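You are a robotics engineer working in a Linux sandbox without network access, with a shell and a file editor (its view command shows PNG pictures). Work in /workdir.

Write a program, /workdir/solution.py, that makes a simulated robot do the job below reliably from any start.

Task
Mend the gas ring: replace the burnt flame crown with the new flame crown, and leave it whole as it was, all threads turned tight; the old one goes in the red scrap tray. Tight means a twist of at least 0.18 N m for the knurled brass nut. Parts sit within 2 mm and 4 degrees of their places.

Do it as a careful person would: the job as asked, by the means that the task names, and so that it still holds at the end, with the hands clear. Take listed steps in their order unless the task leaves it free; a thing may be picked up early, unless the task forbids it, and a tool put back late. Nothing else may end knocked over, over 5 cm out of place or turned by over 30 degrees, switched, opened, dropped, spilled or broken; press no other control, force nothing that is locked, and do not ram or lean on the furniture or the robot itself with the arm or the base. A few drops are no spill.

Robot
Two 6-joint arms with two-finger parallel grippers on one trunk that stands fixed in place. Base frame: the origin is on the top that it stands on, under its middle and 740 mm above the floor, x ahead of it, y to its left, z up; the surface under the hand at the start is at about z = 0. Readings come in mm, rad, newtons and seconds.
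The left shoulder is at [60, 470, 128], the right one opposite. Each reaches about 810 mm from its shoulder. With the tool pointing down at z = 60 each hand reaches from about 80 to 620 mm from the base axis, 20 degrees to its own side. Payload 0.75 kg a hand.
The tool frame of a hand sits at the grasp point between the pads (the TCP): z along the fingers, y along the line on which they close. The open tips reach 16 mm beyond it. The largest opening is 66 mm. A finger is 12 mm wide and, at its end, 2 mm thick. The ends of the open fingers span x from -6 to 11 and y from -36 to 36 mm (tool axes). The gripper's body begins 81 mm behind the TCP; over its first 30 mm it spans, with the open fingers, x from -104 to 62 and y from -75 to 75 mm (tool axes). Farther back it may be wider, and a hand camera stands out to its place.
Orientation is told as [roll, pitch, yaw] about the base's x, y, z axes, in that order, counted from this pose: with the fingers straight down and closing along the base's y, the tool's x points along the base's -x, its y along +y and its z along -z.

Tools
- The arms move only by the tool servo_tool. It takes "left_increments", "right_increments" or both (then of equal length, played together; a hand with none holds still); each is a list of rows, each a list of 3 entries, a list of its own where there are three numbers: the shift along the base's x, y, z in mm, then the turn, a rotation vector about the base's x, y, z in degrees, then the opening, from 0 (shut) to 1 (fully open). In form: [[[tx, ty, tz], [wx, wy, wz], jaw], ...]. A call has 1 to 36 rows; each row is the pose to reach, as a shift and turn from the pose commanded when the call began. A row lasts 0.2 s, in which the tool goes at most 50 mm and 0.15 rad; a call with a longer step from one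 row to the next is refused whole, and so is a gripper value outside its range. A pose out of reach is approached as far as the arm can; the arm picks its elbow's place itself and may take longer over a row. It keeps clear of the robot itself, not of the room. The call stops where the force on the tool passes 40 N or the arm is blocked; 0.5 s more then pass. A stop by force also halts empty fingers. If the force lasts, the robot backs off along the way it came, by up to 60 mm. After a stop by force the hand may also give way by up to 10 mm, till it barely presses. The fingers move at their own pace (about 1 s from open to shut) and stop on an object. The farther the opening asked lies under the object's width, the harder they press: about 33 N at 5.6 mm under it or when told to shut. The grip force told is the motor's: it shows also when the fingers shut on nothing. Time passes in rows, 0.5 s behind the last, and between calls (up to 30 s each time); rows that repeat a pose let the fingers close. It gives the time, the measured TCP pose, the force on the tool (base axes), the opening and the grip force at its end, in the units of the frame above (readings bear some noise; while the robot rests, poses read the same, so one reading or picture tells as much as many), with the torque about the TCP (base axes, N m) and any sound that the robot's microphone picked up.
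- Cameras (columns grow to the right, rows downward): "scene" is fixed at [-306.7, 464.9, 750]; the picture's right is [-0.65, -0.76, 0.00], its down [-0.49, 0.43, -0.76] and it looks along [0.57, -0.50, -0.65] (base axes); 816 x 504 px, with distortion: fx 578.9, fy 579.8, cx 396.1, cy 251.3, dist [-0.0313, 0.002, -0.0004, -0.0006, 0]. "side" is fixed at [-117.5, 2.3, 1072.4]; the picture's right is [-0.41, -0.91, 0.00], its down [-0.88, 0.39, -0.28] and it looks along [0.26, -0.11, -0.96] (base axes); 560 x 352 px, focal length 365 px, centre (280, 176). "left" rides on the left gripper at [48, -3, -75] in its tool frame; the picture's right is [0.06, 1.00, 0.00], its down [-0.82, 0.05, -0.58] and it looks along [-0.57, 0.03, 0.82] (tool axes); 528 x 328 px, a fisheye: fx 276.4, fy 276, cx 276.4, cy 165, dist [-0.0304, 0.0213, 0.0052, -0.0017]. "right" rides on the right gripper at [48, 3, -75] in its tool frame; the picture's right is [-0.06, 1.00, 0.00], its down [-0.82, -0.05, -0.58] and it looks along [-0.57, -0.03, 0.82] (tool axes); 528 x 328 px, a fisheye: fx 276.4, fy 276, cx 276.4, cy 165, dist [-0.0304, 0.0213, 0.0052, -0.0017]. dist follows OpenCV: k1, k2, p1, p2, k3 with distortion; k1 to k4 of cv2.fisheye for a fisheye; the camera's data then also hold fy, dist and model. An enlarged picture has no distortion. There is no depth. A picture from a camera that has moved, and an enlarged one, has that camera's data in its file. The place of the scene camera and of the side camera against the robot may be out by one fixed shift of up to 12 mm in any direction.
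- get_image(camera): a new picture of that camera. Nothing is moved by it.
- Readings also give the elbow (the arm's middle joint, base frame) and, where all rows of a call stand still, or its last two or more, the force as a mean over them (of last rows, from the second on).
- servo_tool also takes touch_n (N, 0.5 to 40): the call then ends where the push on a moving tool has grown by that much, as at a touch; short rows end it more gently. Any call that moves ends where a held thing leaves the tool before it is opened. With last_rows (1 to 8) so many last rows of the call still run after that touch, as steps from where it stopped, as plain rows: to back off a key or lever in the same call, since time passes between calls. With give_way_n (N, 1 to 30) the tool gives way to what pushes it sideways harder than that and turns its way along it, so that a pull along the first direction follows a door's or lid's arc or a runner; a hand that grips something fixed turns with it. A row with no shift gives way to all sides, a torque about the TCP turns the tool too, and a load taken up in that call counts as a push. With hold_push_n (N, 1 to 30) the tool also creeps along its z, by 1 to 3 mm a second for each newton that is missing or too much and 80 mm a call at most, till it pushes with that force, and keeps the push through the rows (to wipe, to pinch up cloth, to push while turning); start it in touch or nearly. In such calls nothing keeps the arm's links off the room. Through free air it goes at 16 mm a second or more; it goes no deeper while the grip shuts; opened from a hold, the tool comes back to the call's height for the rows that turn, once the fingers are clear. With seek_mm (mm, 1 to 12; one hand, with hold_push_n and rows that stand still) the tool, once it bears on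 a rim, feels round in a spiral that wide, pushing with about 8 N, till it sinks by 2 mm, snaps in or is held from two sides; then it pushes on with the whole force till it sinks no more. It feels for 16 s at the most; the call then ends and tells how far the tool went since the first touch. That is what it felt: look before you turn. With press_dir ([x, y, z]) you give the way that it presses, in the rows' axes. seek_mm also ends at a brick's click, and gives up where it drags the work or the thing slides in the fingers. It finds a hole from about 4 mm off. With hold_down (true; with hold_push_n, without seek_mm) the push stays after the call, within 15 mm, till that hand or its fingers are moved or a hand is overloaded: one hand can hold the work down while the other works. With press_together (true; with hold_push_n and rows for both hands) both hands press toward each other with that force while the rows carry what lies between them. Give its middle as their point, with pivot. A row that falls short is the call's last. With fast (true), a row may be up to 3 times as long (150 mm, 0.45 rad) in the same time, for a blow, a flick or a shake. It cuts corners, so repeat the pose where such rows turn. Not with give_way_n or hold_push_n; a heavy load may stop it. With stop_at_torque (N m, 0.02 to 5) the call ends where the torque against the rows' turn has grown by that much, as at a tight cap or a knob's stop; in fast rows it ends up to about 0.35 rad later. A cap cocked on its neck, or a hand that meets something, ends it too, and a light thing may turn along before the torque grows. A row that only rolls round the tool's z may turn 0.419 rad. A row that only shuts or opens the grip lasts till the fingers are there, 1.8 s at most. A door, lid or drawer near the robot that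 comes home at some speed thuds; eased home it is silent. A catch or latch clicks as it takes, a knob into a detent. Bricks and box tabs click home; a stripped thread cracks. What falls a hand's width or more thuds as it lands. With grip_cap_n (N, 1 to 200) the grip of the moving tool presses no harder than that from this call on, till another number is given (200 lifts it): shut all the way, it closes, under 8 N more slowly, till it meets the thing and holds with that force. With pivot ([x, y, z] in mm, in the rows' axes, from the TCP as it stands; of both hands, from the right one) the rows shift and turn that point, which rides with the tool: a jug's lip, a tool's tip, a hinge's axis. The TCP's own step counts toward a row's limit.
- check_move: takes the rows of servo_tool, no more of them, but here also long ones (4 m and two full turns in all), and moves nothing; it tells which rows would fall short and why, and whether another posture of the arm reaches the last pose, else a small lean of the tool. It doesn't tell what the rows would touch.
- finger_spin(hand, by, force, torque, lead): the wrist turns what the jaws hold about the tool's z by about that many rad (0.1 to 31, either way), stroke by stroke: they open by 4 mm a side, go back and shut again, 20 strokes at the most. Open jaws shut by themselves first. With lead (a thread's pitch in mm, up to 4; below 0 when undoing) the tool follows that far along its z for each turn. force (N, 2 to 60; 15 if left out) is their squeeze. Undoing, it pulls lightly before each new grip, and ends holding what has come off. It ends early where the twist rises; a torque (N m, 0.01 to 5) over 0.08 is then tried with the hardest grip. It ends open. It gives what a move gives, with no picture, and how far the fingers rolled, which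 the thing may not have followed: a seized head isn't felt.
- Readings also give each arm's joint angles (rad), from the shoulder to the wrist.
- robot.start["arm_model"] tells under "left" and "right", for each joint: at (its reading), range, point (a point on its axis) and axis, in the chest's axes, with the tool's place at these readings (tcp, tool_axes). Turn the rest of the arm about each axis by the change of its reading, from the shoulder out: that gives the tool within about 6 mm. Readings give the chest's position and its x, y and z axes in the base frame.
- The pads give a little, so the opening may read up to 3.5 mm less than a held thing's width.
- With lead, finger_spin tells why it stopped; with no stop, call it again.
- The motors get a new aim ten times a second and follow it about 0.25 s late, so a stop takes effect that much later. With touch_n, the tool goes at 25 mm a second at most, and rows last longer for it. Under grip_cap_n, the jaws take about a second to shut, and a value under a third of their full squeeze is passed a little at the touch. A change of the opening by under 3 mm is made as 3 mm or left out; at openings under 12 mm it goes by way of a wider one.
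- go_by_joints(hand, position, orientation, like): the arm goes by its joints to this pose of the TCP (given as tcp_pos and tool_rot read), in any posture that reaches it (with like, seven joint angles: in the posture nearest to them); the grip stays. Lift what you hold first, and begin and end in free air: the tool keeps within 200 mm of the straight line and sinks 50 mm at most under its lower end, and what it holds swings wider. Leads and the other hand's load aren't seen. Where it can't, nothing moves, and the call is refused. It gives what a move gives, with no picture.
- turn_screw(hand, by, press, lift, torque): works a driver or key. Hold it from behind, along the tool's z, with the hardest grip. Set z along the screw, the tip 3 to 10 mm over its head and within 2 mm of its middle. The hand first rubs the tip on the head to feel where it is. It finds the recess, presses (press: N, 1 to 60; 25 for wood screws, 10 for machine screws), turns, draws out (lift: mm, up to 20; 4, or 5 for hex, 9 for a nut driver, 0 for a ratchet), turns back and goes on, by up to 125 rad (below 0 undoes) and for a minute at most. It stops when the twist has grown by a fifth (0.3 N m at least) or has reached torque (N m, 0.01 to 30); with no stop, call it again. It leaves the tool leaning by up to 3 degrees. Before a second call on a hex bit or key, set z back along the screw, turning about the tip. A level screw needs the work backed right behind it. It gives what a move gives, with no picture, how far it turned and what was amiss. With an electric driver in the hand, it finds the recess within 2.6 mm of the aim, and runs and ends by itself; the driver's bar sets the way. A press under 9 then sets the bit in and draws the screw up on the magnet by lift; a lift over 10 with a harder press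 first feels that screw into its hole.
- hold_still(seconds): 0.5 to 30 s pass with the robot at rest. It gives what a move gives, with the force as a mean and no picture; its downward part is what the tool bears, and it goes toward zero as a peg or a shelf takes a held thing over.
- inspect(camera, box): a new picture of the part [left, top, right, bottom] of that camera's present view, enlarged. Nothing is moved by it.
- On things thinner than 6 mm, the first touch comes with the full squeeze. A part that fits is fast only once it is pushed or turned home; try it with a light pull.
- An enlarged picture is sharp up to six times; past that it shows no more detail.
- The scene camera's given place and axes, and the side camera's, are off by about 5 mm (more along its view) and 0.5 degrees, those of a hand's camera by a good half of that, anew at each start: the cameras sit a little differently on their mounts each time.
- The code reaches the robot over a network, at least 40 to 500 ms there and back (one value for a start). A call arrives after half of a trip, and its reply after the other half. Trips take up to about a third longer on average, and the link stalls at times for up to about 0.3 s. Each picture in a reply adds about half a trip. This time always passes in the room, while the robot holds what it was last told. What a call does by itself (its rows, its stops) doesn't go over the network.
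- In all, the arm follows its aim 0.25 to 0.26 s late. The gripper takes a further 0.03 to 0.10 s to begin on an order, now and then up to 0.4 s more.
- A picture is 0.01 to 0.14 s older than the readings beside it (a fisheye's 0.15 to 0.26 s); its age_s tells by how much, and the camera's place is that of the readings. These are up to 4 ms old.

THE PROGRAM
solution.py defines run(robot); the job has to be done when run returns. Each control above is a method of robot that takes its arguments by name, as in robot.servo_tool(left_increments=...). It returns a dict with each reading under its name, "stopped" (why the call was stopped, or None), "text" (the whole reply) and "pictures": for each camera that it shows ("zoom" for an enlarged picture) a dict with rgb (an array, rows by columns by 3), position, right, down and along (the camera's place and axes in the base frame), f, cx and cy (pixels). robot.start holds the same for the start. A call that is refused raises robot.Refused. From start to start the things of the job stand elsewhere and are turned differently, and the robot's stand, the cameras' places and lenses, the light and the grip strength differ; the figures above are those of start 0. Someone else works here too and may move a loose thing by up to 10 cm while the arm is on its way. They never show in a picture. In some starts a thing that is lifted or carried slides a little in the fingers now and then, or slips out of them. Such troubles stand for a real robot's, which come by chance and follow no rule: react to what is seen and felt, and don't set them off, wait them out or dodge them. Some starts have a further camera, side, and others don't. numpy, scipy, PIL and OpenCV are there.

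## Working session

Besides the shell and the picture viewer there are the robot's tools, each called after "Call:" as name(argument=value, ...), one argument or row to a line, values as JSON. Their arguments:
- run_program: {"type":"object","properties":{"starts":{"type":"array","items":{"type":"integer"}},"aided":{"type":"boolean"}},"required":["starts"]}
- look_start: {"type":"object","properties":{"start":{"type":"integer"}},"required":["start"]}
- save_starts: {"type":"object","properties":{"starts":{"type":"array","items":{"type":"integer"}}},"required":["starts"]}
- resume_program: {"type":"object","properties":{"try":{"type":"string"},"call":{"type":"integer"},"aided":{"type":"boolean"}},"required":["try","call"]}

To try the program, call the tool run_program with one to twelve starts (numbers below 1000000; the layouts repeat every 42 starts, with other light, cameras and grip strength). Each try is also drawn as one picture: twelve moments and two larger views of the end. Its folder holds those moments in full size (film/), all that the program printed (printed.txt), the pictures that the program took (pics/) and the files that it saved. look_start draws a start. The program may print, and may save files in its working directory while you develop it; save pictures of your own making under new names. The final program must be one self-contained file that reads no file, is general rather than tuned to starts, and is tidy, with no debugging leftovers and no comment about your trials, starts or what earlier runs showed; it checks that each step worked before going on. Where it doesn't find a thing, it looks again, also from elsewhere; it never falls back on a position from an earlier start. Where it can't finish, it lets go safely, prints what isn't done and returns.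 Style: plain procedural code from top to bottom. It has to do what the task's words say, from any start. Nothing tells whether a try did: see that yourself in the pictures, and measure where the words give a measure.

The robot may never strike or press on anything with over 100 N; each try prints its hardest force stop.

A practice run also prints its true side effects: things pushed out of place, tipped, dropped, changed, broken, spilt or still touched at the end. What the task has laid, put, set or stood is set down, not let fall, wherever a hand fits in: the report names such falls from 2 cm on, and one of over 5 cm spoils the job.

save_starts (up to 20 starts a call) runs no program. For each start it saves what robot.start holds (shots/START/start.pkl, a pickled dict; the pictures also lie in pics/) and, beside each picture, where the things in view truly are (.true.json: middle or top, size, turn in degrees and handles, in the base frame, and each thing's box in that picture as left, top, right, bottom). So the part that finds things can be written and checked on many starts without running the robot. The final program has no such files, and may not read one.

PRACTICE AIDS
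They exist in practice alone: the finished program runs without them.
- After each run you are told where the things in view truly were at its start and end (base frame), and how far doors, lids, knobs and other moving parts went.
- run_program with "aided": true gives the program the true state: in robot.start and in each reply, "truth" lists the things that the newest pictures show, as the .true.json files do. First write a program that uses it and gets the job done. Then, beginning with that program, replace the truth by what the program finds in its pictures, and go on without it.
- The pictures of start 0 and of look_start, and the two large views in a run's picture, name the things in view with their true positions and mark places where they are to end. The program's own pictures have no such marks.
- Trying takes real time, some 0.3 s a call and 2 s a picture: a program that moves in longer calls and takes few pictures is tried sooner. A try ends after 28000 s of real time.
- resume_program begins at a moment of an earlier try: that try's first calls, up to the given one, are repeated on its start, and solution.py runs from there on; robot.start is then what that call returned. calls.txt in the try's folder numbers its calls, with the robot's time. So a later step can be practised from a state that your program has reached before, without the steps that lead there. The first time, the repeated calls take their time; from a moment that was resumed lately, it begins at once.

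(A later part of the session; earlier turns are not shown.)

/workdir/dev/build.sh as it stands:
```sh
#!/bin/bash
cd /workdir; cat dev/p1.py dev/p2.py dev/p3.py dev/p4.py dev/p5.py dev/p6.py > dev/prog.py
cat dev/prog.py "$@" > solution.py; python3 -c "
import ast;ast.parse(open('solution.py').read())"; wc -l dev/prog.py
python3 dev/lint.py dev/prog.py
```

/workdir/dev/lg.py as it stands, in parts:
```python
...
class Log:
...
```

Call:
run_program(
  starts=[1032,1033,1034,1035,1036,1037,1038,1039,1040,1041,1042,1043],
)

```text
start 1032: the program ran to its end; ended at 951 s after 796 calls; force stops 0; side effects: none; picture: runs/051_start1032/film.png
truly, at the start (base frame, mm): cast iron gas ring middle [246.0, -38.0, 41.0], turned -33.0 degrees; new flame crown middle [295.0, 339.0, 7.0], turned 34.0 degrees; enamel burner cap middle [212.0, -16.0, 65.0], turned -33.0 degrees; pan support middle [212.0, -16.0, 75.0], turned -33.0 degrees; knurled brass nut middle [212.0, -16.0, 76.0], turned -33.0 degrees; burnt flame crown middle [212.0, -16.0, 53.0], turned -33.0 degrees; scrap top [256.0, -308.0, 4.0], turned -94.0 degrees; leaflet middle [577.0, 99.0, 133.0], turned -89.0 degrees; red scrap tray middle [256.0, -308.0, 13.0], turned -94.0 degrees
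truly, at the end (base frame, mm): cast iron gas ring middle [245.0, -40.0, 41.0], turned -33.0 degrees; new flame crown middle [210.0, -18.0, 53.0], turned -18.0 degrees; enamel burner cap middle [210.0, -19.0, 64.0], turned -75.0 degrees; pan support middle [211.0, -18.0, 75.0], turned -33.0 degrees; knurled brass nut middle [211.0, -18.0, 75.0], turned -139.0 degrees; burnt flame crown middle [254.0, -308.0, 11.0], turned -63.0 degrees; scrap top [256.0, -308.0, 4.0], turned -94.0 degrees; red scrap tray middle [256.0, -308.0, 13.0], turned -94.0 degrees; short mould end middle [360.0, 582.0, 35.0], turned 0.0 degrees; draining block middle [360.0, 610.0, 10.0], turned -90.0 degrees; leaflet middle [577.0, 99.0, 133.0], turned -89.0 degrees
The gas ring is mended.

start 1033: the program ran to its end; ended at 1121 s after 838 calls; force stops 0; side effects: none; picture: runs/051_start1033/film.png
truly, at the start (base frame, mm): cast iron gas ring middle [285.0, 27.0, 41.0], turned -95.0 degrees; new flame crown middle [309.0, 241.0, 7.0], turned 109.0 degrees; enamel burner cap middle [288.0, 67.0, 65.0], turned -95.0 degrees; pan support middle [288.0, 67.0, 75.0], turned -95.0 degrees; knurled brass nut middle [288.0, 67.0, 76.0], turned -95.0 degrees; burnt flame crown middle [288.0, 67.0, 53.0], turned -95.0 degrees; scrap top [318.0, -347.0, 4.0], turned -114.0 degrees; leaflet middle [580.0, 92.0, 133.0], turned -101.0 degrees; red scrap tray middle [318.0, -347.0, 13.0], turned -114.0 degrees; short mould end middle [360.0, 582.0, 35.0], turned 0.0 degrees; draining block middle [360.0, 610.0, 10.0], turned -90.0 degrees
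truly, at the end (base frame, mm): cast iron gas ring middle [286.0, 26.0, 41.0], turned -96.0 degrees; new flame crown middle [290.0, 66.0, 53.0], turned 109.0 degrees; enamel burner cap middle [290.0, 66.0, 64.0], turned -87.0 degrees; pan support middle [291.0, 66.0, 75.0], turned -96.0 degrees; knurled brass nut middle [290.0, 66.0, 75.0], turned 66.0 degrees; burnt flame crown middle [321.0, -346.0, 11.0], turned -130.0 degrees; scrap top [318.0, -347.0, 4.0], turned -114.0 degrees; red scrap tray middle [318.0, -347.0, 13.0], turned -114.0 degrees; short mould end middle [360.0, 582.0, 35.0], turned 0.0 degrees; short mould end middle [360.0, 638.0, 35.0], turned 0.0 degrees
Bringing the old crown to the tray: the tray is not where it was.
The gas ring is mended.

start 1034: the program ran to its end; ended at 1110 s after 832 calls; force stops 0; side effects: none; picture: runs/051_start1034/film.png
truly, at the start (base frame, mm): cast iron gas ring middle [298.0, 61.0, 41.0], turned -59.0 degrees; new flame crown middle [434.0, 347.0, 7.0], turned 59.0 degrees; enamel burner cap middle [277.0, 95.0, 65.0], turned -59.0 degrees; pan support middle [277.0, 95.0, 75.0], turned -59.0 degrees; knurled brass nut middle [277.0, 95.0, 76.0], turned -59.0 degrees; burnt flame crown middle [277.0, 95.0, 53.0], turned -59.0 degrees; scrap top [265.0, -412.0, 4.0], turned -97.0 degrees; leaflet middle [580.0, 62.0, 133.0], turned -84.0 degrees; red scrap tray middle [265.0, -412.0, 13.0], turned -97.0 degrees
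truly, at the end (base frame, mm): cast iron gas ring middle [297.0, 62.0, 41.0], turned -59.0 degrees; enamel burner cap middle [277.0, 96.0, 64.0], turned -68.0 degrees; pan support middle [276.0, 96.0, 75.0], turned -59.0 degrees; knurled brass nut middle [276.0, 96.0, 75.0], turned -154.0 degrees; burnt flame crown middle [266.0, -415.0, 11.0], turned -83.0 degrees; scrap top [265.0, -412.0, 4.0], turned -97.0 degrees; red scrap tray middle [265.0, -412.0, 13.0], turned -97.0 degrees; short mould end middle [360.0, 582.0, 35.0], turned 0.0 degrees; draining block middle [360.0, 610.0, 10.0], turned -90.0 degrees; short mould end middle [360.0, 638.0, 35.0], turned 0.0 degrees
The gas ring is mended.

start 1035: the program ran to its end; ended at 1204 s after 786 calls; force stops 0; side effects: none; picture: runs/051_start1035/film.png
truly, at the start (base frame, mm): cast iron gas ring middle [288.0, -96.0, 41.0], turned -36.0 degrees; new flame crown middle [271.0, 300.0, 7.0], turned -124.0 degrees; enamel burner cap middle [256.0, -73.0, 65.0], turned -36.0 degrees; pan support middle [256.0, -73.0, 75.0], turned -36.0 degrees; knurled brass nut middle [256.0, -73.0, 76.0], turned -36.0 degrees; burnt flame crown middle [256.0, -73.0, 53.0], turned -36.0 degrees; scrap top [361.0, -422.0, 4.0], turned -116.0 degrees; red scrap tray middle [361.0, -422.0, 13.0], turned -116.0 degrees; leaflet middle [606.0, -30.0, 133.0], turned -96.0 degrees
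truly, at the end (base frame, mm): cast iron gas ring middle [287.0, -98.0, 41.0], turned -36.0 degrees; new flame crown middle [255.0, -74.0, 53.0], turned -156.0 degrees; enamel burner cap middle [255.0, -75.0, 64.0], turned 4.0 degrees; pan support middle [255.0, -74.0, 75.0], turned -36.0 degrees; knurled brass nut middle [255.0, -74.0, 75.0], turned -162.0 degrees; burnt flame crown middle [361.0, -423.0, 11.0], turned -86.0 degrees; scrap top [361.0, -422.0, 4.0], turned -116.0 degrees; red scrap tray middle [361.0, -422.0, 13.0], turned -116.0 degrees; short mould end middle [360.0, 582.0, 35.0], turned 0.0 degrees; draining block middle [360.0, 610.0, 10.0], turned -90.0 degrees; short mould end middle [360.0, 638.0, 35.0], turned 0.0 degrees
The gas ring is mended.

start 1036: the program ran to its end; ended at 764 s after 725 calls; force stops 0; side effects: gr burnt is still touched; picture: runs/051_start1036/film.png
truly, at the start (base frame, mm): cast iron gas ring middle [333.0, 14.0, 41.0], turned -71.0 degrees; new flame crown middle [416.0, 393.0, 7.0], turned -75.0 degrees; enamel burner cap middle [320.0, 51.0, 65.0], turned -71.0 degrees; pan support middle [320.0, 51.0, 75.0], turned -71.0 degrees; knurled brass nut middle [320.0, 51.0, 76.0], turned -71.0 degrees; burnt flame crown middle [320.0, 51.0, 53.0], turned -71.0 degrees; scrap top [227.0, -388.0, 4.0], turned -56.0 degrees; leaflet middle [583.0, -135.0, 133.0], turned -91.0 degrees; red scrap tray middle [227.0, -388.0, 13.0], turned -56.0 degrees; short mould end middle [360.0, 532.0, 35.0], turned 0.0 degrees; draining block middle [360.0, 560.0, 10.0], turned -90.0 degrees
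truly, at the end (base frame, mm): cast iron gas ring middle [332.0, 16.0, 41.0], turned -70.0 degrees; new flame crown middle [416.0, 393.0, 7.0], turned -75.0 degrees; enamel burner cap middle [99.0, 147.0, 5.0], turned -84.0 degrees; pan support middle [278.0, 263.0, 19.0], turned -70.0 degrees; knurled brass nut middle [178.0, 166.0, 7.0], turned -177.0 degrees; burnt flame crown middle [507.0, -207.0, 169.0], turned -112.0 degrees; scrap top [227.0, -388.0, 4.0], turned -56.0 degrees; leaflet middle [583.0, -135.0, 133.0], turned -91.0 degrees; short mould end middle [360.0, 532.0, 35.0], turned 0.0 degrees; short mould end middle [360.0, 588.0, 35.0], turned 0.0 degrees; draining block middle [360.0, 560.0, 10.0], turned -90.0 degrees; red scrap tray middle [227.0, -388.0, 13.0], turned -56.0 degrees
Bringing the cap to the table: the cap slipped out of the fingers.
Bringing the old crown to the tray: the hand did not get to its place.
Bringing the old crown to the tray: stopped in row 21 (right hand): the arm was blocked; the commanded pose is now the measured one.
Bringing the old crown to the tray: the hand did not get to its place.
Bringing the old crown to the tray: the hand did not get to its place.
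Bringing the old crown to the tray: the hand did not get to its place.
Bringing the old crown to the tray: the hand did not get to its place.
Bringing the old crown to the tray: the hand did not get to its place.
Bringing the old crown to the tray: the hand did not get to its place.
Bringing the old crown to the tray: the hand did not get to its place.
Bringing the old crown to the tray: the hand did not get to its place.
Clearing the hands: the hand did not get to its place.
Clearing the hands: the hand did not get to its place.
Clearing the hands: the hand did not get to its place.
Not done: the hands are not clear.
Not done: bringing the old crown to the tray.
Not done: bringing the new crown to the base.
Not done: bringing the cap to the base.
Not done: bringing the nut to the base.
Not done: bringing the support to the base.

start 1037: the program ran to its end; ended at 1095 s after 800 calls; force stops 0; side effects: none; picture: runs/051_start1037/film.png
truly, at the start (base frame, mm): cast iron gas ring middle [322.0, -150.0, 41.0], turned -106.0 degrees; new flame crown middle [362.0, 368.0, 7.0], turned 100.0 degrees; enamel burner cap middle [333.0, -111.0, 65.0], turned -106.0 degrees; pan support middle [333.0, -111.0, 75.0], turned -106.0 degrees; knurled brass nut middle [333.0, -111.0, 76.0], turned -106.0 degrees; burnt flame crown middle [333.0, -111.0, 53.0], turned -106.0 degrees; scrap top [378.0, -397.0, 4.0], turned -67.0 degrees; leaflet middle [579.0, 7.0, 133.0], turned -92.0 degrees; red scrap tray middle [378.0, -397.0, 13.0], turned -67.0 degrees
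truly, at the end (base frame, mm): cast iron gas ring middle [321.0, -151.0, 41.0], turned -106.0 degrees; new flame crown middle [332.0, -113.0, 53.0], turned 59.0 degrees; enamel burner cap middle [333.0, -112.0, 64.0], turned -139.0 degrees; pan support middle [333.0, -111.0, 75.0], turned -106.0 degrees; knurled brass nut middle [332.0, -112.0, 75.0], turned 114.0 degrees; burnt flame crown middle [379.0, -395.0, 11.0], turned -143.0 degrees; scrap top [378.0, -397.0, 4.0], turned -67.0 degrees; red scrap tray middle [378.0, -397.0, 13.0], turned -67.0 degrees; short mould end middle [360.0, 582.0, 35.0], turned 0.0 degrees; draining block middle [360.0, 610.0, 10.0], turned -90.0 degrees; short mould end middle [360.0, 638.0, 35.0], turned 0.0 degrees
The gas ring is mended.

start 1038: the program ran to its end; ended at 1285 s after 1104 calls; force stops 0; side effects: none; picture: runs/051_start1038/film.png
truly, at the start (base frame, mm): cast iron gas ring middle [292.0, -85.0, 41.0], turned -127.0 degrees; new flame crown middle [142.0, 255.0, 7.0], turned 94.0 degrees; enamel burner cap middle [316.0, -53.0, 65.0], turned -127.0 degrees; pan support middle [316.0, -53.0, 75.0], turned -127.0 degrees; knurled brass nut middle [316.0, -53.0, 76.0], turned -127.0 degrees; burnt flame crown middle [316.0, -53.0, 53.0], turned -127.0 degrees; scrap top [306.0, -377.0, 4.0], turned -55.0 degrees; red scrap tray middle [306.0, -377.0, 13.0], turned -55.0 degrees; leaflet middle [603.0, -47.0, 133.0], turned -96.0 degrees
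truly, at the end (base frame, mm): cast iron gas ring middle [284.0, -95.0, 41.0], turned -127.0 degrees; new flame crown middle [309.0, -63.0, 53.0], turned -97.0 degrees; enamel burner cap middle [309.0, -63.0, 64.0], turned -102.0 degrees; pan support middle [309.0, -64.0, 75.0], turned -127.0 degrees; knurled brass nut middle [309.0, -63.0, 75.0], turned 4.0 degrees; burnt flame crown middle [308.0, -378.0, 11.0], turned -160.0 degrees; scrap top [306.0, -377.0, 4.0], turned -55.0 degrees; red scrap tray middle [306.0, -377.0, 13.0], turned -55.0 degrees; short mould end middle [360.0, 582.0, 35.0], turned 0.0 degrees; draining block middle [360.0, 610.0, 10.0], turned -90.0 degrees; short mould end middle [360.0, 638.0, 35.0], turned 0.0 degrees
Bringing the new crown to the base: the hand did not get to its place.
Bringing the new crown to the base: the hand did not get to its place.
Bringing the new crown to the base: the hand did not get to its place.
The gas ring is mended.

start 1039: the program ran to its end; ended at 1037 s after 818 calls; force stops 0; side effects: none; picture: runs/051_start1039/film.png
truly, at the start (base frame, mm): cast iron gas ring middle [210.0, 33.0, 41.0], turned -79.0 degrees; new flame crown middle [339.0, 283.0, 7.0], turned 57.0 degrees; enamel burner cap middle [202.0, 72.0, 65.0], turned -79.0 degrees; pan support middle [202.0, 72.0, 75.0], turned -79.0 degrees; knurled brass nut middle [202.0, 72.0, 76.0], turned -79.0 degrees; burnt flame crown middle [202.0, 72.0, 53.0], turned -79.0 degrees; scrap top [362.0, -350.0, 4.0], turned -126.0 degrees; leaflet middle [562.0, 54.0, 133.0], turned -92.0 degrees; red scrap tray middle [362.0, -350.0, 13.0], turned -126.0 degrees; short mould end middle [360.0, 582.0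, 35.0], turned 0.0 degrees; draining block middle [360.0, 610.0, 10.0], turned -90.0 degrees
truly, at the end (base frame, mm): cast iron gas ring middle [209.0, 35.0, 41.0], turned -79.0 degrees; new flame crown middle [201.0, 75.0, 53.0], turned 26.0 degrees; enamel burner cap middle [202.0, 74.0, 64.0], turned -111.0 degrees; pan support middle [201.0, 75.0, 75.0], turned -80.0 degrees; knurled brass nut middle [201.0, 74.0, 75.0], turned 153.0 degrees; burnt flame crown middle [361.0, -350.0, 11.0], turned -141.0 degrees; scrap top [362.0, -350.0, 4.0], turned -126.0 degrees; red scrap tray middle [362.0, -350.0, 13.0], turned -126.0 degrees; short mould end middle [360.0, 582.0, 35.0], turned 0.0 degrees; draining block middle [360.0, 610.0, 10.0], turned -90.0 degrees; short mould end middle [360.0, 638.0, 35.0], turned 0.0 degrees
The gas ring is mended.

start 1040: the program ran to its end; ended at 1064 s after 853 calls; force stops 0; side effects: none; picture: runs/051_start1040/film.png
truly, at the start (base frame, mm): cast iron gas ring middle [217.0, -137.0, 41.0], turned -117.0 degrees; new flame crown middle [203.0, 96.0, 7.0], turned -161.0 degrees; enamel burner cap middle [235.0, -101.0, 65.0], turned -117.0 degrees; pan support middle [235.0, -101.0, 75.0], turned -117.0 degrees; knurled brass nut middle [235.0, -101.0, 76.0], turned -117.0 degrees; burnt flame crown middle [235.0, -101.0, 53.0], turned -117.0 degrees; scrap top [334.0, -410.0, 4.0], turned -113.0 degrees; short mould end middle [260.0, 582.0, 35.0], turned 0.0 degrees; short mould end middle [260.0, 638.0, 35.0], turned 0.0 degrees; red scrap tray middle [334.0, -410.0, 13.0], turned -113.0 degrees; draining block middle [260.0, 610.0, 10.0], turned -90.0 degrees
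truly, at the end (base frame, mm): cast iron gas ring middle [215.0, -139.0, 41.0], turned -117.0 degrees; new flame crown middle [234.0, -104.0, 53.0], turned -178.0 degrees; enamel burner cap middle [234.0, -103.0, 64.0], turned -173.0 degrees; pan support middle [235.0, -103.0, 75.0], turned -118.0 degrees; knurled brass nut middle [234.0, -104.0, 75.0], turned 99.0 degrees; burnt flame crown middle [334.0, -410.0, 11.0], turned -173.0 degrees; scrap top [334.0, -410.0, 4.0], turned -113.0 degrees; red scrap tray middle [334.0, -410.0, 13.0], turned -113.0 degrees; short mould end middle [260.0, 582.0, 35.0], turned 0.0 degrees; draining block middle [260.0, 610.0, 10.0], turned -90.0 degrees; short mould end middle [260.0, 638.0, 35.0], turned 0.0 degrees
The gas ring is mended.

start 1041: the program ran to its end; ended at 993 s after 826 calls; force stops 0; side effects: none; picture: runs/051_start1041/film.png
truly, at the start (base frame, mm): cast iron gas ring middle [270.0, -79.0, 41.0], turned -129.0 degrees; new flame crown middle [295.0, 271.0, 7.0], turned 165.0 degrees; enamel burner cap middle [295.0, -47.0, 65.0], turned -129.0 degrees; pan support middle [295.0, -47.0, 75.0], turned -129.0 degrees; knurled brass nut middle [295.0, -47.0, 76.0], turned -129.0 degrees; burnt flame crown middle [295.0, -47.0, 53.0], turned -129.0 degrees; scrap top [416.0, -419.0, 4.0], turned -84.0 degrees; red scrap tray middle [416.0, -419.0, 13.0], turned -84.0 degrees; leaflet middle [571.0, -20.0, 133.0], turned -83.0 degrees
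truly, at the end (base frame, mm): cast iron gas ring middle [256.0, -103.0, 41.0], turned -132.0 degrees; new flame crown middle [283.0, -73.0, 53.0], turned 138.0 degrees; enamel burner cap middle [283.0, -72.0, 64.0], turned -114.0 degrees; pan support middle [283.0, -72.0, 75.0], turned -132.0 degrees; knurled brass nut middle [282.0, -73.0, 75.0], turned 103.0 degrees; burnt flame crown middle [415.0, -417.0, 11.0], turned 171.0 degrees; scrap top [416.0, -419.0, 4.0], turned -84.0 degrees; red scrap tray middle [416.0, -419.0, 13.0], turned -84.0 degrees; short mould end middle [360.0, 582.0, 35.0], turned 0.0 degrees; draining block middle [360.0, 610.0, 10.0], turned -90.0 degrees; short mould end middle [360.0, 638.0, 35.0], turned 0.0 degrees
The gas ring is mended.

start 1042: the program ran to its end; ended at 739 s after 592 calls; force stops 8, the hardest at 64 N; side effects: none; picture: runs/051_start1042/film.png
truly, at the start (base frame, mm): cast iron gas ring middle [233.0, -114.0, 41.0], turned -39.0 degrees; new flame crown middle [233.0, 158.0, 7.0], turned -14.0 degrees; enamel burner cap middle [201.0, -89.0, 65.0], turned -39.0 degrees; pan support middle [201.0, -89.0, 75.0], turned -39.0 degrees; knurled brass nut middle [201.0, -89.0, 76.0], turned -39.0 degrees; burnt flame crown middle [201.0, -89.0, 53.0], turned -39.0 degrees; scrap top [385.0, -408.0, 4.0], turned -112.0 degrees; red scrap tray middle [385.0, -408.0, 13.0], turned -112.0 degrees; leaflet middle [616.0, 108.0, 133.0], turned -87.0 degrees
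truly, at the end (base frame, mm): cast iron gas ring middle [233.0, -108.0, 41.0], turned -40.0 degrees; new flame crown middle [202.0, -83.0, 53.0], turned -25.0 degrees; enamel burner cap middle [202.0, -82.0, 65.0], turned -58.0 degrees; pan support middle [224.0, -302.0, 19.0], turned -40.0 degrees; knurled brass nut middle [153.0, -171.0, 7.0], turned 151.0 degrees; burnt flame crown middle [385.0, -409.0, 11.0], turned -97.0 degrees; scrap top [385.0, -408.0, 4.0], turned -112.0 degrees; red scrap tray middle [385.0, -408.0, 13.0], turned -112.0 degrees; short mould end middle [360.0, 582.0, 35.0], turned 0.0 degrees; draining block middle [360.0, 610.0, 10.0], turned -90.0 degrees; short mould end middle [360.0, 638.0, 35.0], turned 0.0 degrees
Bringing the nut to the base: stopped in row 6 (right hand): the force on the tool passed its limit at 48 N (the readings are from after the stop); the commanded pose is now the measured one.
Bringing the nut to the base: the hand met something.
Bringing the nut to the base: stopped in row 6 (right hand): the force on the tool passed its limit at 58 N (the readings are from after the stop); the commanded pose is now the measured one.
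Bringing the nut to the base: stopped in row 5 (right hand): the force on the tool passed its limit at 40 N (the readings are from after the stop); the commanded pose is now the measured one.
Bringing the nut to the base: stopped in row 6 (right hand): the force on the tool passed its limit at 48 N (the readings are from after the stop); the commanded pose is now the measured one.
Bringing the nut to the base: the hand met something.
Bringing the nut to the base: stopped in row 6 (right hand): the force on the tool passed its limit at 48 N (the readings are from after the stop); the commanded pose is now the measured one.
Bringing the nut to the base: stopped in row 6 (right hand): the force on the tool passed its limit at 49 N (the readings are from after the stop); the commanded pose is now the measured one.
Bringing the nut to the base: stopped in row 6 (right hand): the force on the tool passed its limit at 64 N (the readings are from after the stop); the commanded pose is now the measured one.
Bringing the nut to the base: stopped in row 6 (right hand): the force on the tool passed its limit at 48 N (the readings are from after the stop); the commanded pose is now the measured one.
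Not done: bringing the nut to the base.
Not done: bringing the support to the base.

start 1043: the program ran to its end; ended at 1067 s after 822 calls; force stops 0; side effects: none; picture: runs/051_start1043/film.png
truly, at the start (base frame, mm): cast iron gas ring middle [217.0, -22.0, 41.0], turned -114.0 degrees; new flame crown middle [188.0, 268.0, 7.0], turned 86.0 degrees; enamel burner cap middle [233.0, 14.0, 65.0], turned -114.0 degrees; pan support middle [233.0, 14.0, 75.0], turned -114.0 degrees; knurled brass nut middle [233.0, 14.0, 76.0], turned -114.0 degrees; burnt flame crown middle [233.0, 14.0, 53.0], turned -114.0 degrees; scrap top [449.0, -401.0, 4.0], turned -57.0 degrees; leaflet middle [550.0, 25.0, 133.0], turned -106.0 degrees; red scrap tray middle [449.0, -401.0, 13.0], turned -57.0 degrees
truly, at the end (base frame, mm): cast iron gas ring middle [217.0, -22.0, 41.0], turned -114.0 degrees; new flame crown middle [234.0, 15.0, 53.0], turned 65.0 degrees; enamel burner cap middle [234.0, 15.0, 64.0], turned -115.0 degrees; pan support middle [233.0, 15.0, 75.0], turned -113.0 degrees; knurled brass nut middle [233.0, 15.0, 75.0], turned 113.0 degrees; burnt flame crown middle [448.0, -400.0, 11.0], turned -177.0 degrees; scrap top [449.0, -401.0, 4.0], turned -57.0 degrees; red scrap tray middle [449.0, -401.0, 13.0], turned -57.0 degrees; short mould end middle [360.0, 582.0, 35.0], turned 0.0 degrees; draining block middle [360.0, 610.0, 10.0], turned -90.0 degrees; short mould end middle [360.0, 638.0, 35.0], turned 0.0 degrees
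The gas ring is mended.
```

View /workdir/runs/051_start1036/film.png

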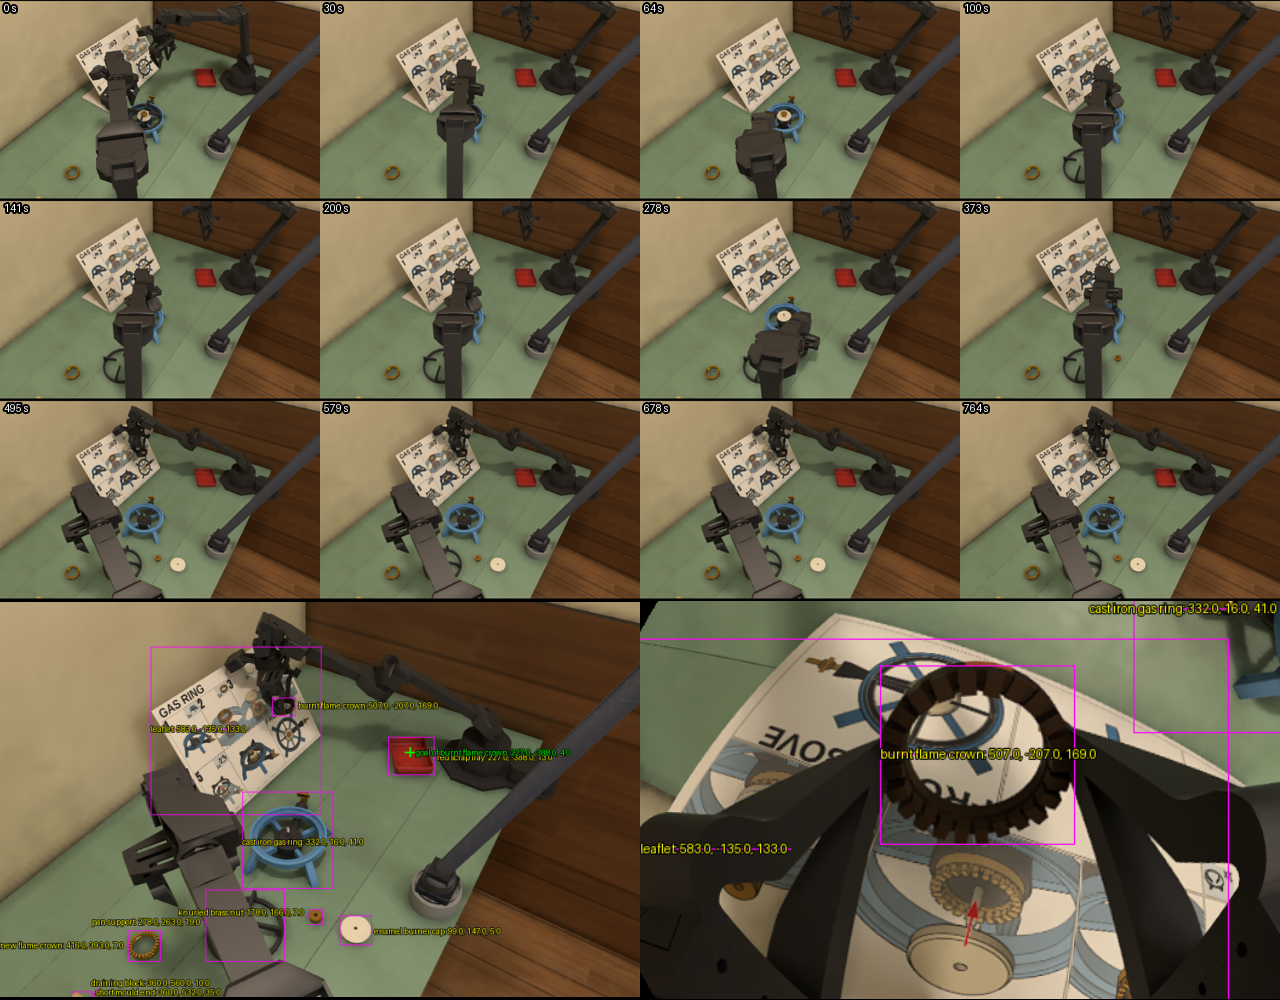

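View /workdir/runs/051_start1042/film.png

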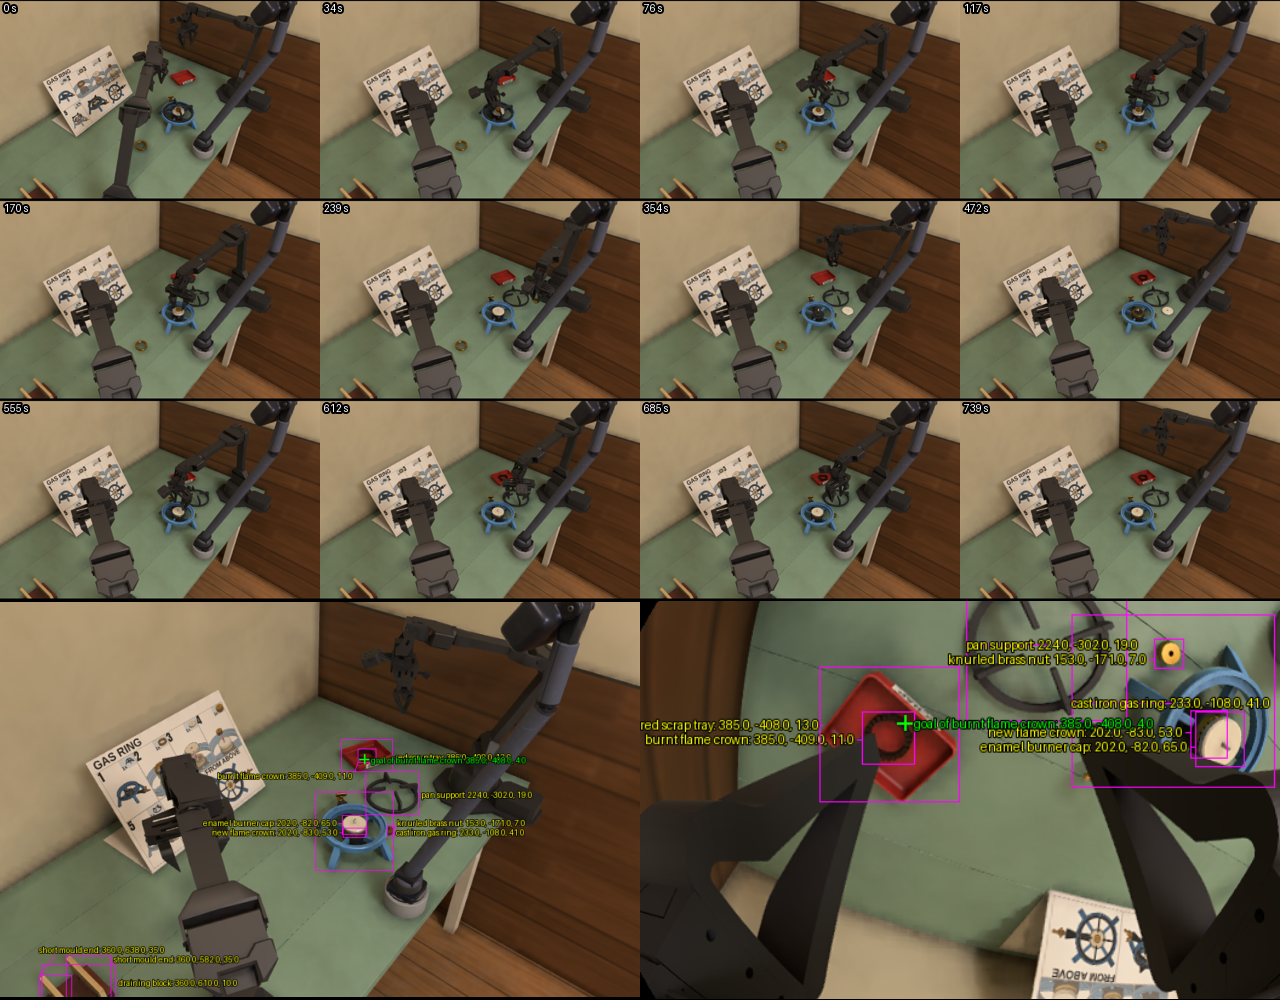

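```bash
cd /workdir; mkdir -p dev/old/v50; cp dev/p?.py dev/old/v50/; cp solution.py dev/old/v50/solution.py; dev/build.sh dev/debug.py; ls runs/051_start1036/pics/*.png | sed 's/.*\///; s/.png//' | tail -22 | tr '\n' ' '; echo; ls runs/051_start1036/pics/*.png | sed 's/.*\///; s/.png//' | head -18 | tr '\n' ' '
```

```text
1250 dev/prog.py
unused: ['run'] long lines: []
295_left 296_zoom 298_left 299_zoom 302_left 303_zoom 320_left 321_zoom 335_left 336_zoom 350_left 351_zoom 354_side 355_scene 370_right 371_zoom 383_right 384_zoom 387_right 388_zoom 396_right 397_zoom 
000_left 000_right 000_scene 000_side 002_zoom 005_zoom 006_side 007_zoom 008_side 009_zoom 010_side 011_zoom 012_side 014_scene 018_left 019_zoom 022_left 023_zoom 
```

Call:
run_program(
  starts=[1036,1038,1041,1042],
  aided=true,
)

```text
start 1036: the program ran to its end; ended at 1016 s after 848 calls; force stops 0; side effects: none; picture: runs/052_start1036/film.png
truly, at the start (base frame, mm): cast iron gas ring middle [333.0, 14.0, 41.0], turned -71.0 degrees; new flame crown middle [416.0, 393.0, 7.0], turned -75.0 degrees; enamel burner cap middle [320.0, 51.0, 65.0], turned -71.0 degrees; pan support middle [320.0, 51.0, 75.0], turned -71.0 degrees; knurled brass nut middle [320.0, 51.0, 76.0], turned -71.0 degrees; burnt flame crown middle [320.0, 51.0, 53.0], turned -71.0 degrees; scrap top [227.0, -388.0, 4.0], turned -56.0 degrees; leaflet middle [583.0, -135.0, 133.0], turned -91.0 degrees; red scrap tray middle [227.0, -388.0, 13.0], turned -56.0 degrees; short mould end middle [360.0, 532.0, 35.0], turned 0.0 degrees; draining block middle [360.0, 560.0, 10.0], turned -90.0 degrees
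truly, at the end (base frame, mm): cast iron gas ring middle [332.0, 16.0, 41.0], turned -70.0 degrees; new flame crown middle [319.0, 54.0, 53.0], turned -115.0 degrees; enamel burner cap middle [318.0, 53.0, 64.0], turned -61.0 degrees; pan support middle [317.0, 54.0, 75.0], turned -71.0 degrees; knurled brass nut middle [318.0, 54.0, 75.0], turned 136.0 degrees; burnt flame crown middle [225.0, -387.0, 11.0], turned -100.0 degrees; scrap top [227.0, -388.0, 4.0], turned -56.0 degrees; red scrap tray middle [227.0, -388.0, 13.0], turned -56.0 degrees; short mould end middle [360.0, 532.0, 35.0], turned 0.0 degrees; short mould end middle [360.0, 588.0, 35.0], turned 0.0 degrees; draining block middle [360.0, 560.0, 10.0], turned -90.0 degrees; leaflet middle [583.0, -135.0, 133.0], turned -91.0 degrees
The gas ring is mended.
calls 848 cpu 42

start 1038: the program ran to its end; ended at 1192 s after 969 calls; force stops 0; side effects: none; picture: runs/052_start1038/film.png
truly, at the start (base frame, mm): cast iron gas ring middle [292.0, -85.0, 41.0], turned -127.0 degrees; new flame crown middle [142.0, 255.0, 7.0], turned 94.0 degrees; enamel burner cap middle [316.0, -53.0, 65.0], turned -127.0 degrees; pan support middle [316.0, -53.0, 75.0], turned -127.0 degrees; knurled brass nut middle [316.0, -53.0, 76.0], turned -127.0 degrees; burnt flame crown middle [316.0, -53.0, 53.0], turned -127.0 degrees; scrap top [306.0, -377.0, 4.0], turned -55.0 degrees; red scrap tray middle [306.0, -377.0, 13.0], turned -55.0 degrees; leaflet middle [603.0, -47.0, 133.0], turned -96.0 degrees
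truly, at the end (base frame, mm): cast iron gas ring middle [287.0, -88.0, 41.0], turned -126.0 degrees; new flame crown middle [311.0, -55.0, 53.0], turned -110.0 degrees; enamel burner cap middle [311.0, -55.0, 64.0], turned -122.0 degrees; pan support middle [311.0, -55.0, 75.0], turned -126.0 degrees; knurled brass nut middle [311.0, -55.0, 75.0], turned -88.0 degrees; burnt flame crown middle [305.0, -379.0, 11.0], turned -160.0 degrees; scrap top [306.0, -377.0, 4.0], turned -55.0 degrees; red scrap tray middle [306.0, -377.0, 13.0], turned -55.0 degrees; short mould end middle [360.0, 582.0, 35.0], turned 0.0 degrees; draining block middle [360.0, 610.0, 10.0], turned -90.0 degrees; short mould end middle [360.0, 638.0, 35.0], turned 0.0 degrees
The gas ring is mended.
calls 969 cpu 53

start 1041: the program ran to its end; ended at 1051 s after 875 calls; force stops 0; side effects: none; picture: runs/052_start1041/film.png
truly, at the start (base frame, mm): cast iron gas ring middle [270.0, -79.0, 41.0], turned -129.0 degrees; new flame crown middle [295.0, 271.0, 7.0], turned 165.0 degrees; enamel burner cap middle [295.0, -47.0, 65.0], turned -129.0 degrees; pan support middle [295.0, -47.0, 75.0], turned -129.0 degrees; knurled brass nut middle [295.0, -47.0, 76.0], turned -129.0 degrees; burnt flame crown middle [295.0, -47.0, 53.0], turned -129.0 degrees; scrap top [416.0, -419.0, 4.0], turned -84.0 degrees; red scrap tray middle [416.0, -419.0, 13.0], turned -84.0 degrees; leaflet middle [571.0, -20.0, 133.0], turned -83.0 degrees
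truly, at the end (base frame, mm): cast iron gas ring middle [266.0, -85.0, 41.0], turned -129.0 degrees; new flame crown middle [291.0, -54.0, 53.0], turned 141.0 degrees; enamel burner cap middle [291.0, -55.0, 64.0], turned -110.0 degrees; pan support middle [290.0, -54.0, 75.0], turned -129.0 degrees; knurled brass nut middle [291.0, -54.0, 75.0], turned 4.0 degrees; burnt flame crown middle [416.0, -418.0, 11.0], turned -174.0 degrees; scrap top [416.0, -419.0, 4.0], turned -84.0 degrees; red scrap tray middle [416.0, -419.0, 13.0], turned -84.0 degrees; short mould end middle [360.0, 582.0, 35.0], turned 0.0 degrees; draining block middle [360.0, 610.0, 10.0], turned -90.0 degrees; short mould end middle [360.0, 638.0, 35.0], turned 0.0 degrees
The gas ring is mended.
calls 875 cpu 44

start 1042: the program ran to its end; ended at 1008 s after 740 calls; force stops 0; side effects: none; picture: runs/052_start1042/film.png
truly, at the start (base frame, mm): cast iron gas ring middle [233.0, -114.0, 41.0], turned -39.0 degrees; new flame crown middle [233.0, 158.0, 7.0], turned -14.0 degrees; enamel burner cap middle [201.0, -89.0, 65.0], turned -39.0 degrees; pan support middle [201.0, -89.0, 75.0], turned -39.0 degrees; knurled brass nut middle [201.0, -89.0, 76.0], turned -39.0 degrees; burnt flame crown middle [201.0, -89.0, 53.0], turned -39.0 degrees; scrap top [385.0, -408.0, 4.0], turned -112.0 degrees; red scrap tray middle [385.0, -408.0, 13.0], turned -112.0 degrees; leaflet middle [616.0, 108.0, 133.0], turned -87.0 degrees
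truly, at the end (base frame, mm): cast iron gas ring middle [232.0, -115.0, 41.0], turned -39.0 degrees; new flame crown middle [201.0, -90.0, 53.0], turned -23.0 degrees; enamel burner cap middle [201.0, -90.0, 64.0], turned -12.0 degrees; pan support middle [200.0, -90.0, 75.0], turned -39.0 degrees; knurled brass nut middle [201.0, -90.0, 75.0], turned 140.0 degrees; burnt flame crown middle [384.0, -410.0, 11.0], turned -97.0 degrees; scrap top [385.0, -408.0, 4.0], turned -112.0 degrees; red scrap tray middle [385.0, -408.0, 13.0], turned -112.0 degrees; short mould end middle [360.0, 582.0, 35.0], turned 0.0 degrees; draining block middle [360.0, 610.0, 10.0], turned -90.0 degrees; short mould end middle [360.0, 638.0, 35.0], turned 0.0 degrees
The gas ring is mended.
calls 740 cpu 50
```

```bash
cd /workdir; export OPENBLAS_NUM_THREADS=1; grep -n "inspect" runs/051_start1036/calls.txt | tail -5 | tr '\n' ';'; echo; n=$(grep "inspect" runs/051_start1036/calls.txt | tail -1 | cut -d' ' -f1); awk -v n=$n '$1>=n && $1<n+75 {if (p) printf "%d:%.1f ", $1, $2-p; p=$2}' runs/051_start1036/calls.txt; echo; cat dev/shim.py; python3 - <<'E'
import sys; sys.path.insert(0,'dev')
from lg import *
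g=Log('runs/052_start1036'); m=g.L[0][2]['arm_model']['right']; print(np.array(m['range']).T, np.array(m['point']), m['at'])
E
grep -n "bring  old crown" -A200 runs/052_start1036/trace.txt | grep -v " fit \|TRUE" | cut -c1-170 | head -32
```

```text
311:311 395.6 s inspect;331:331 416.9 s inspect;343:343 426.3 s inspect;347:347 429.7 s inspect;356:356 438.9 s inspect;
357:1.8 358:1.2 359:1.2 360:1.3 361:1.4 362:1.2 363:1.2 364:1.2 365:1.2 366:0.8 367:0.8 368:0.8 369:0.8 370:0.8 371:0.8 372:0.8 373:0.8 374:0.9 375:0.8 376:0.8 377:0.8 378:0.8 379:0.8 380:0.8 381:0.8 382:0.8 383:0.8 384:0.8 385:0.8 386:0.8 387:0.8 388:0.8 389:0.8 390:1.2 391:1.2 392:1.2 393:1.2 394:1.2 395:5.3 396:1.2 397:1.2 398:1.2 399:1.2 400:0.8 401:0.8 402:0.8 403:0.8 404:0.8 405:0.8 406:0.8 407:1.0 408:0.8 409:0.8 410:0.8 411:0.8 412:0.8 413:0.8 414:0.8 415:0.8 416:0.8 417:0.8 418:0.8 419:0.8 420:0.8 421:0.9 422:0.8 423:0.8 424:0.8 425:0.8 426:1.2 427:1.2 428:1.2 429:1.2 430:0.8 
_AM={'left': {'at': [0.54873, -0.02705, 0.00017, 1.5619, -0.00017, 1.62612, 0.54576], 'range': [[-3.05433, 3.05433], [-1.81514, 1.22173], [0.0, 0.0], [0.03491, 3.10669], [-3.05433, 3.05433], [-1.8326, 2.19911], [-3.05433, 3.05433]], 'point': [[60.0, 470.0, -48.0], [60.0, 470.0, 0.0], [60.0, 470.0, 0.0], [103.9, 443.2, 301.5], [274.4, 338.9, 308.7], [359.6, 286.8, 312.3], [357.9, 287.9, 207.6]], 'axis': [[0.0, 0.0, -1.0], [0.5216, 0.8532, 0.0], [0.0, 0.0, 0.0], [0.5216, 0.8532, 0.0], [-0.8526, 0.5213, -0.036], [0.5216, 0.8532, 0.0002], [0.0164, -0.0103, 0.9998]], 'slides': [False, False, False, False, False, False, False], 'tcp': [356.4, 288.8, 112.6], 'tool_axes': [[-0.9999, 0.0021, 0.0157], [0.0022, 0.9999, 0.0102], [-0.0156, 0.0103, -0.9998]]}, 'right': {'at': [0.96342, 0.6339, 0.0, 0.58573, 0.00157, 1.94465, 0.954], 'range':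 [[-3.05433, 3.05433], [-1.81514, 1.22173], [0.0, 0.0], [0.03491, 3.10669], [-3.05433, 3.05433], [-1.8326, 2.19911], [-3.05433, 3.05433]], 'point': [[60.0, -470.0, -48.0], [60.0, -470.0, 0.0], [60.0, -470.0, 0.0], [188.8, -284.7, 206.5], [296.0, -130.5, 275.3], [349.6, -53.4, 309.7], [348.1, -55.2, 205.0]], 'axis': [[0.0, 0.0, 1.0], [-0.8211, 0.5707, 0.0], [0.0, 0.0, 0.0], [-0.8211, 0.5707, 0.0], [0.5359, 0.771, 0.3441], [-0.8214, 0.5703, 0.0015], [-0.0141, -0.0177, -0.9997]], 'slides': [False, False, False, False, False, False, False], 'tcp': [346.8, -56.9, 110.0], 'tool_axes': [[-0.9999, -0.009, 0.0135], [-0.0093, 0.9998, -0.0176], [-0.0133, -0.0177, -0.9998]]}}
_run2=run
def run(robot):
    robot.start.setdefault('arm_model',_AM); robot.start['pictures']={'side':0,'scene':0}
    _run2(robot)
[[-3.05 -1.82  0.    0.03 -3.05 -1.83 -3.05]
 [ 3.05  1.22  0.    3.11  3.05  2.2   3.05]] [[  60.  -470.   -48. ]
 [  60.  -470.     0. ]
 [  60.  -470.     0. ]
 [ 153.7 -348.5  264.6]
 [ 274.4 -191.9  295.1]
 [ 334.7 -113.6  310.3]
 [ 333.1 -115.4  205.6]] [0.9142, 0.32969, 0.0, 1.08839, 0.00122, 1.74638, 0.9046]
392: 250  bring  old crown tray
393- 250   reach_round  right old crown [0]
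394- 250    park  left
395- 251     settle [ 87.9 156.7 135. ] 5 calls 1 left [ 1.3   0.2   1.51 -0.28  0.18 -0.62] F [-0.6  0.6 -3.1]
396- 252     settle [260. 360. 266.] 5 calls 0 left [ 0.4   4.5  -5.39  0.34  0.76  1.15] F [-2.3  0.7 -2.6]
397- 254    choose_way  right old crown [0] [,]
398- 254    = choose_way [0,0]
399- 269    settle [319.5  50.4 135. ] 5 calls 14 left [ 0.68 -0.03  3.3  -2.97  0.84 -0.  ] F [-0.7 -2.   0.8]
400- 269    observe  right old crown 110
403- 271       trim [ 2.05 -0.35  0.34]
406- 271       part old crown [ 0.03 -0.03 46.  ] tilt 0.0 yaw 0.0 True ([319.0, 53.0], [46.0, 60.0], -71.0, 0)
407- 271    choose_way  right old crown [0] [,]
408- 271    = choose_way [0,0]
409- 283    settle [320.   57.3 135. ] 5 calls 11 left [ 2.36  4.8   5.45 -2.72  0.71  0.24] F [1.4 2.  1.2]
410- 283    observe  right old crown 30
419- 285       trim [ 2.64 -0.36  0.25]
422- 285       part old crown [ 0.03 -0.02 46.  ] tilt 0.0 yaw -0.0 True ([319.0, 53.0], [46.0, 60.0], -71.0, 0)
423- 291    settle [320.   57.1  90.6] 2 calls 6 left [ 0.49  1.29 -0.54 -0.21  0.31 -0.26] F [-0.7 -3.2  0.4]
424- 291    observe  right old crown
427- 293       trim [ 2.12 -0.31  0.21]
430- 293       part old crown [ 0.07 -0.02 46.  ] tilt 0.0 yaw -0.0 True ([319.0, 53.0], [46.0, 60.0], -71.0, 0)
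431- 294    settle [320.2  57.1  78.6] 1 calls 1 left [ 0.42 -0.74 -1.42 -0.21  0.   -0.28] F [-1.  -2.1  1.2]
432- 305    settle [320.2  57.1  64.6] 1 calls 10 left [-0.28  0.06  0.48  0.41 -0.04 -0.05] F [2.8 5.7 0.6]
433- 305    observe  right old crown
436- 307       trim [ 2.3  -0.32  0.44]
439- 307       part old crown [-0.03  0.05 46.  ] tilt 0.0 yaw 0.1 True ([319.0, 53.0], [46.0, 60.0], -71.0, 0)
440- 307    settle [320.   56.6  64.6] 0.8 calls 0 left [-0.54 -0.41  0.3   0.62 -0.14 -0.04] F [2.8 5.7 0.6]
442- 308    jaw 0 -> 53.3 31.5 shift [-0.1  -0.1   4.6   0.05 -0.03  0.  ]
443- 308   lift  right old crown
471- 341    settle [320.4  56.9 135. ] 4 calls 19 left [-1.3  -0.7   4.8  -4.44  2.52  0.15] F [ 2.4  5.5 -1.6]
472- 341   set_down  right old crown tray
475- 343    settle [ 223.1 -407.2  135. ] 5 calls 1 left [ 0.94  1.55  0.2  -0.37  0.43  0.56] F [ 0.2 -0.4  0.1]
```

```bash
cd /workdir; export OPENBLAS_NUM_THREADS=1; python3 - <<'E'
import sys; sys.path.insert(0,'dev')
from lg import *
g=Log('runs/052_start1036')
for e in g.L:
    if e[0]=='call' and (e[1] in (255,256,258,262,269,322,323,324,326,330,335,341,342)) and e[2]=='servo_tool':
        r=e[4]; row=e[3]['right_increments'][-1]
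        print(e[1],np.array(row[0]+row[1]).round(1),np.array(r['right_tcp_pos']),np.array(r['right_joint angles']))
print([e[4]['text'] for e in g.L if e[0]=='call' and e[1]==335][0][:300])
E
cat > solution.py <<'E'
def run(robot):
    r = robot.start
    print({k: r[k] for k in r if k.startswith('right') or k == 'stopped'})
    for row in ([0, 0, 10], [-30, -20, 0], [-30, -20, 0]):
        r = robot.servo_tool(right_increments=[[row, [0, 0, 0], 0]] * 3)
        print(row, r['right_tcp_pos'], r['right_tool_rot'], r['right_joint angles'], r['stopped'])
E
```

```text
255 [  60.8  411.1 -136.7   -0.5   -0.5   34.9] [317.6  35.2 131.5] [ 1.1   1.    0.    0.26  0.    1.9  -0.01]
256 [ 1.9 15.2  3.5  0.8 -0.6  0. ] [317.6  35.8 131.8] [ 1.1   1.    0.    0.26  0.    1.9  -0.01]
258 [ 1.9 14.5  3.2  0.5 -0.5  0.1] [318.1  36.8 132. ] [ 1.1   1.01  0.    0.24  0.    1.9  -0.01]
262 [ 2.  12.9  3.8  0.4 -0.4  0.1] [317.3  37.7 131.2] [ 1.1   1.02  0.    0.23  0.    1.9  -0.01]
269 [ 3.1 11.3  0.   3.2 -0.9 -0. ] [318.8  50.4 131.7] [1.1  1.03 0.   0.21 0.01 1.85 0.  ]
322 [ 0.2  1.1  5.   0.3 -0.1  0. ] [320.   55.5  89.8] [ 1.11  1.1   0.    0.21  0.01  1.82 -0.01]
323 [ 0.4  1.4 42.9 -0.7  0.3 -0.1] [320.   55.6  90.1] [ 1.11  1.1   0.    0.21  0.01  1.82 -0.01]
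324 [ 0.4  1.3 42.6 -0.8  0.4 -0.1] [319.5  55.1  92.3] [ 1.11  1.09  0.    0.21  0.01  1.83 -0.01]
326 [ 0.9  2.2 37.8 -0.8  0.4 -0.1] [318.9  54.2  97.6] [ 1.11  1.08  0.    0.21  0.01  1.83 -0.01]
330 [ 2.2  4.2 29.5 -1.   0.4 -0.2] [317.9  52.1 105.8] [ 1.11  1.07  0.    0.21  0.01  1.84 -0.01]
335 [ 3.3  6.1 18.8 -1.2  0.5  0. ] [317.   50.3 115.1] [1.11 1.04 0.   0.23 0.01 1.85 0.  ]
341 [ 5.6  9.5 11.9  3.8 -2.1 -0. ] [321.7  57.6 127.9] [ 1.11  0.99  0.    0.29 -0.    1.77  0.  ]
342 [ -98.6 -464.8    4.8   -3.2    4.1  -44.4] [ 222.1 -404.   159.2] [ 0.38 -0.63  0.    2.36  0.    1.38  0.04]
time_s: 406.3
left_tcp_pos: [261.8, 355.4, 272.1]
left_tool_rot: [0.052, -0.035, -0.515]
left_wrist_force: [0.2, -0.3, 0.5]
left_moment: [-0.02, 0.02, 0.0]
left_width: 66.0
left_grasp_force: 0.1
left_joint angles: [0.564, -0.431, 0.0, 1.848, -0.056, 1.693, 0.042]
left_elbow: [-0.0, 508.0, 424.9]
rig
```

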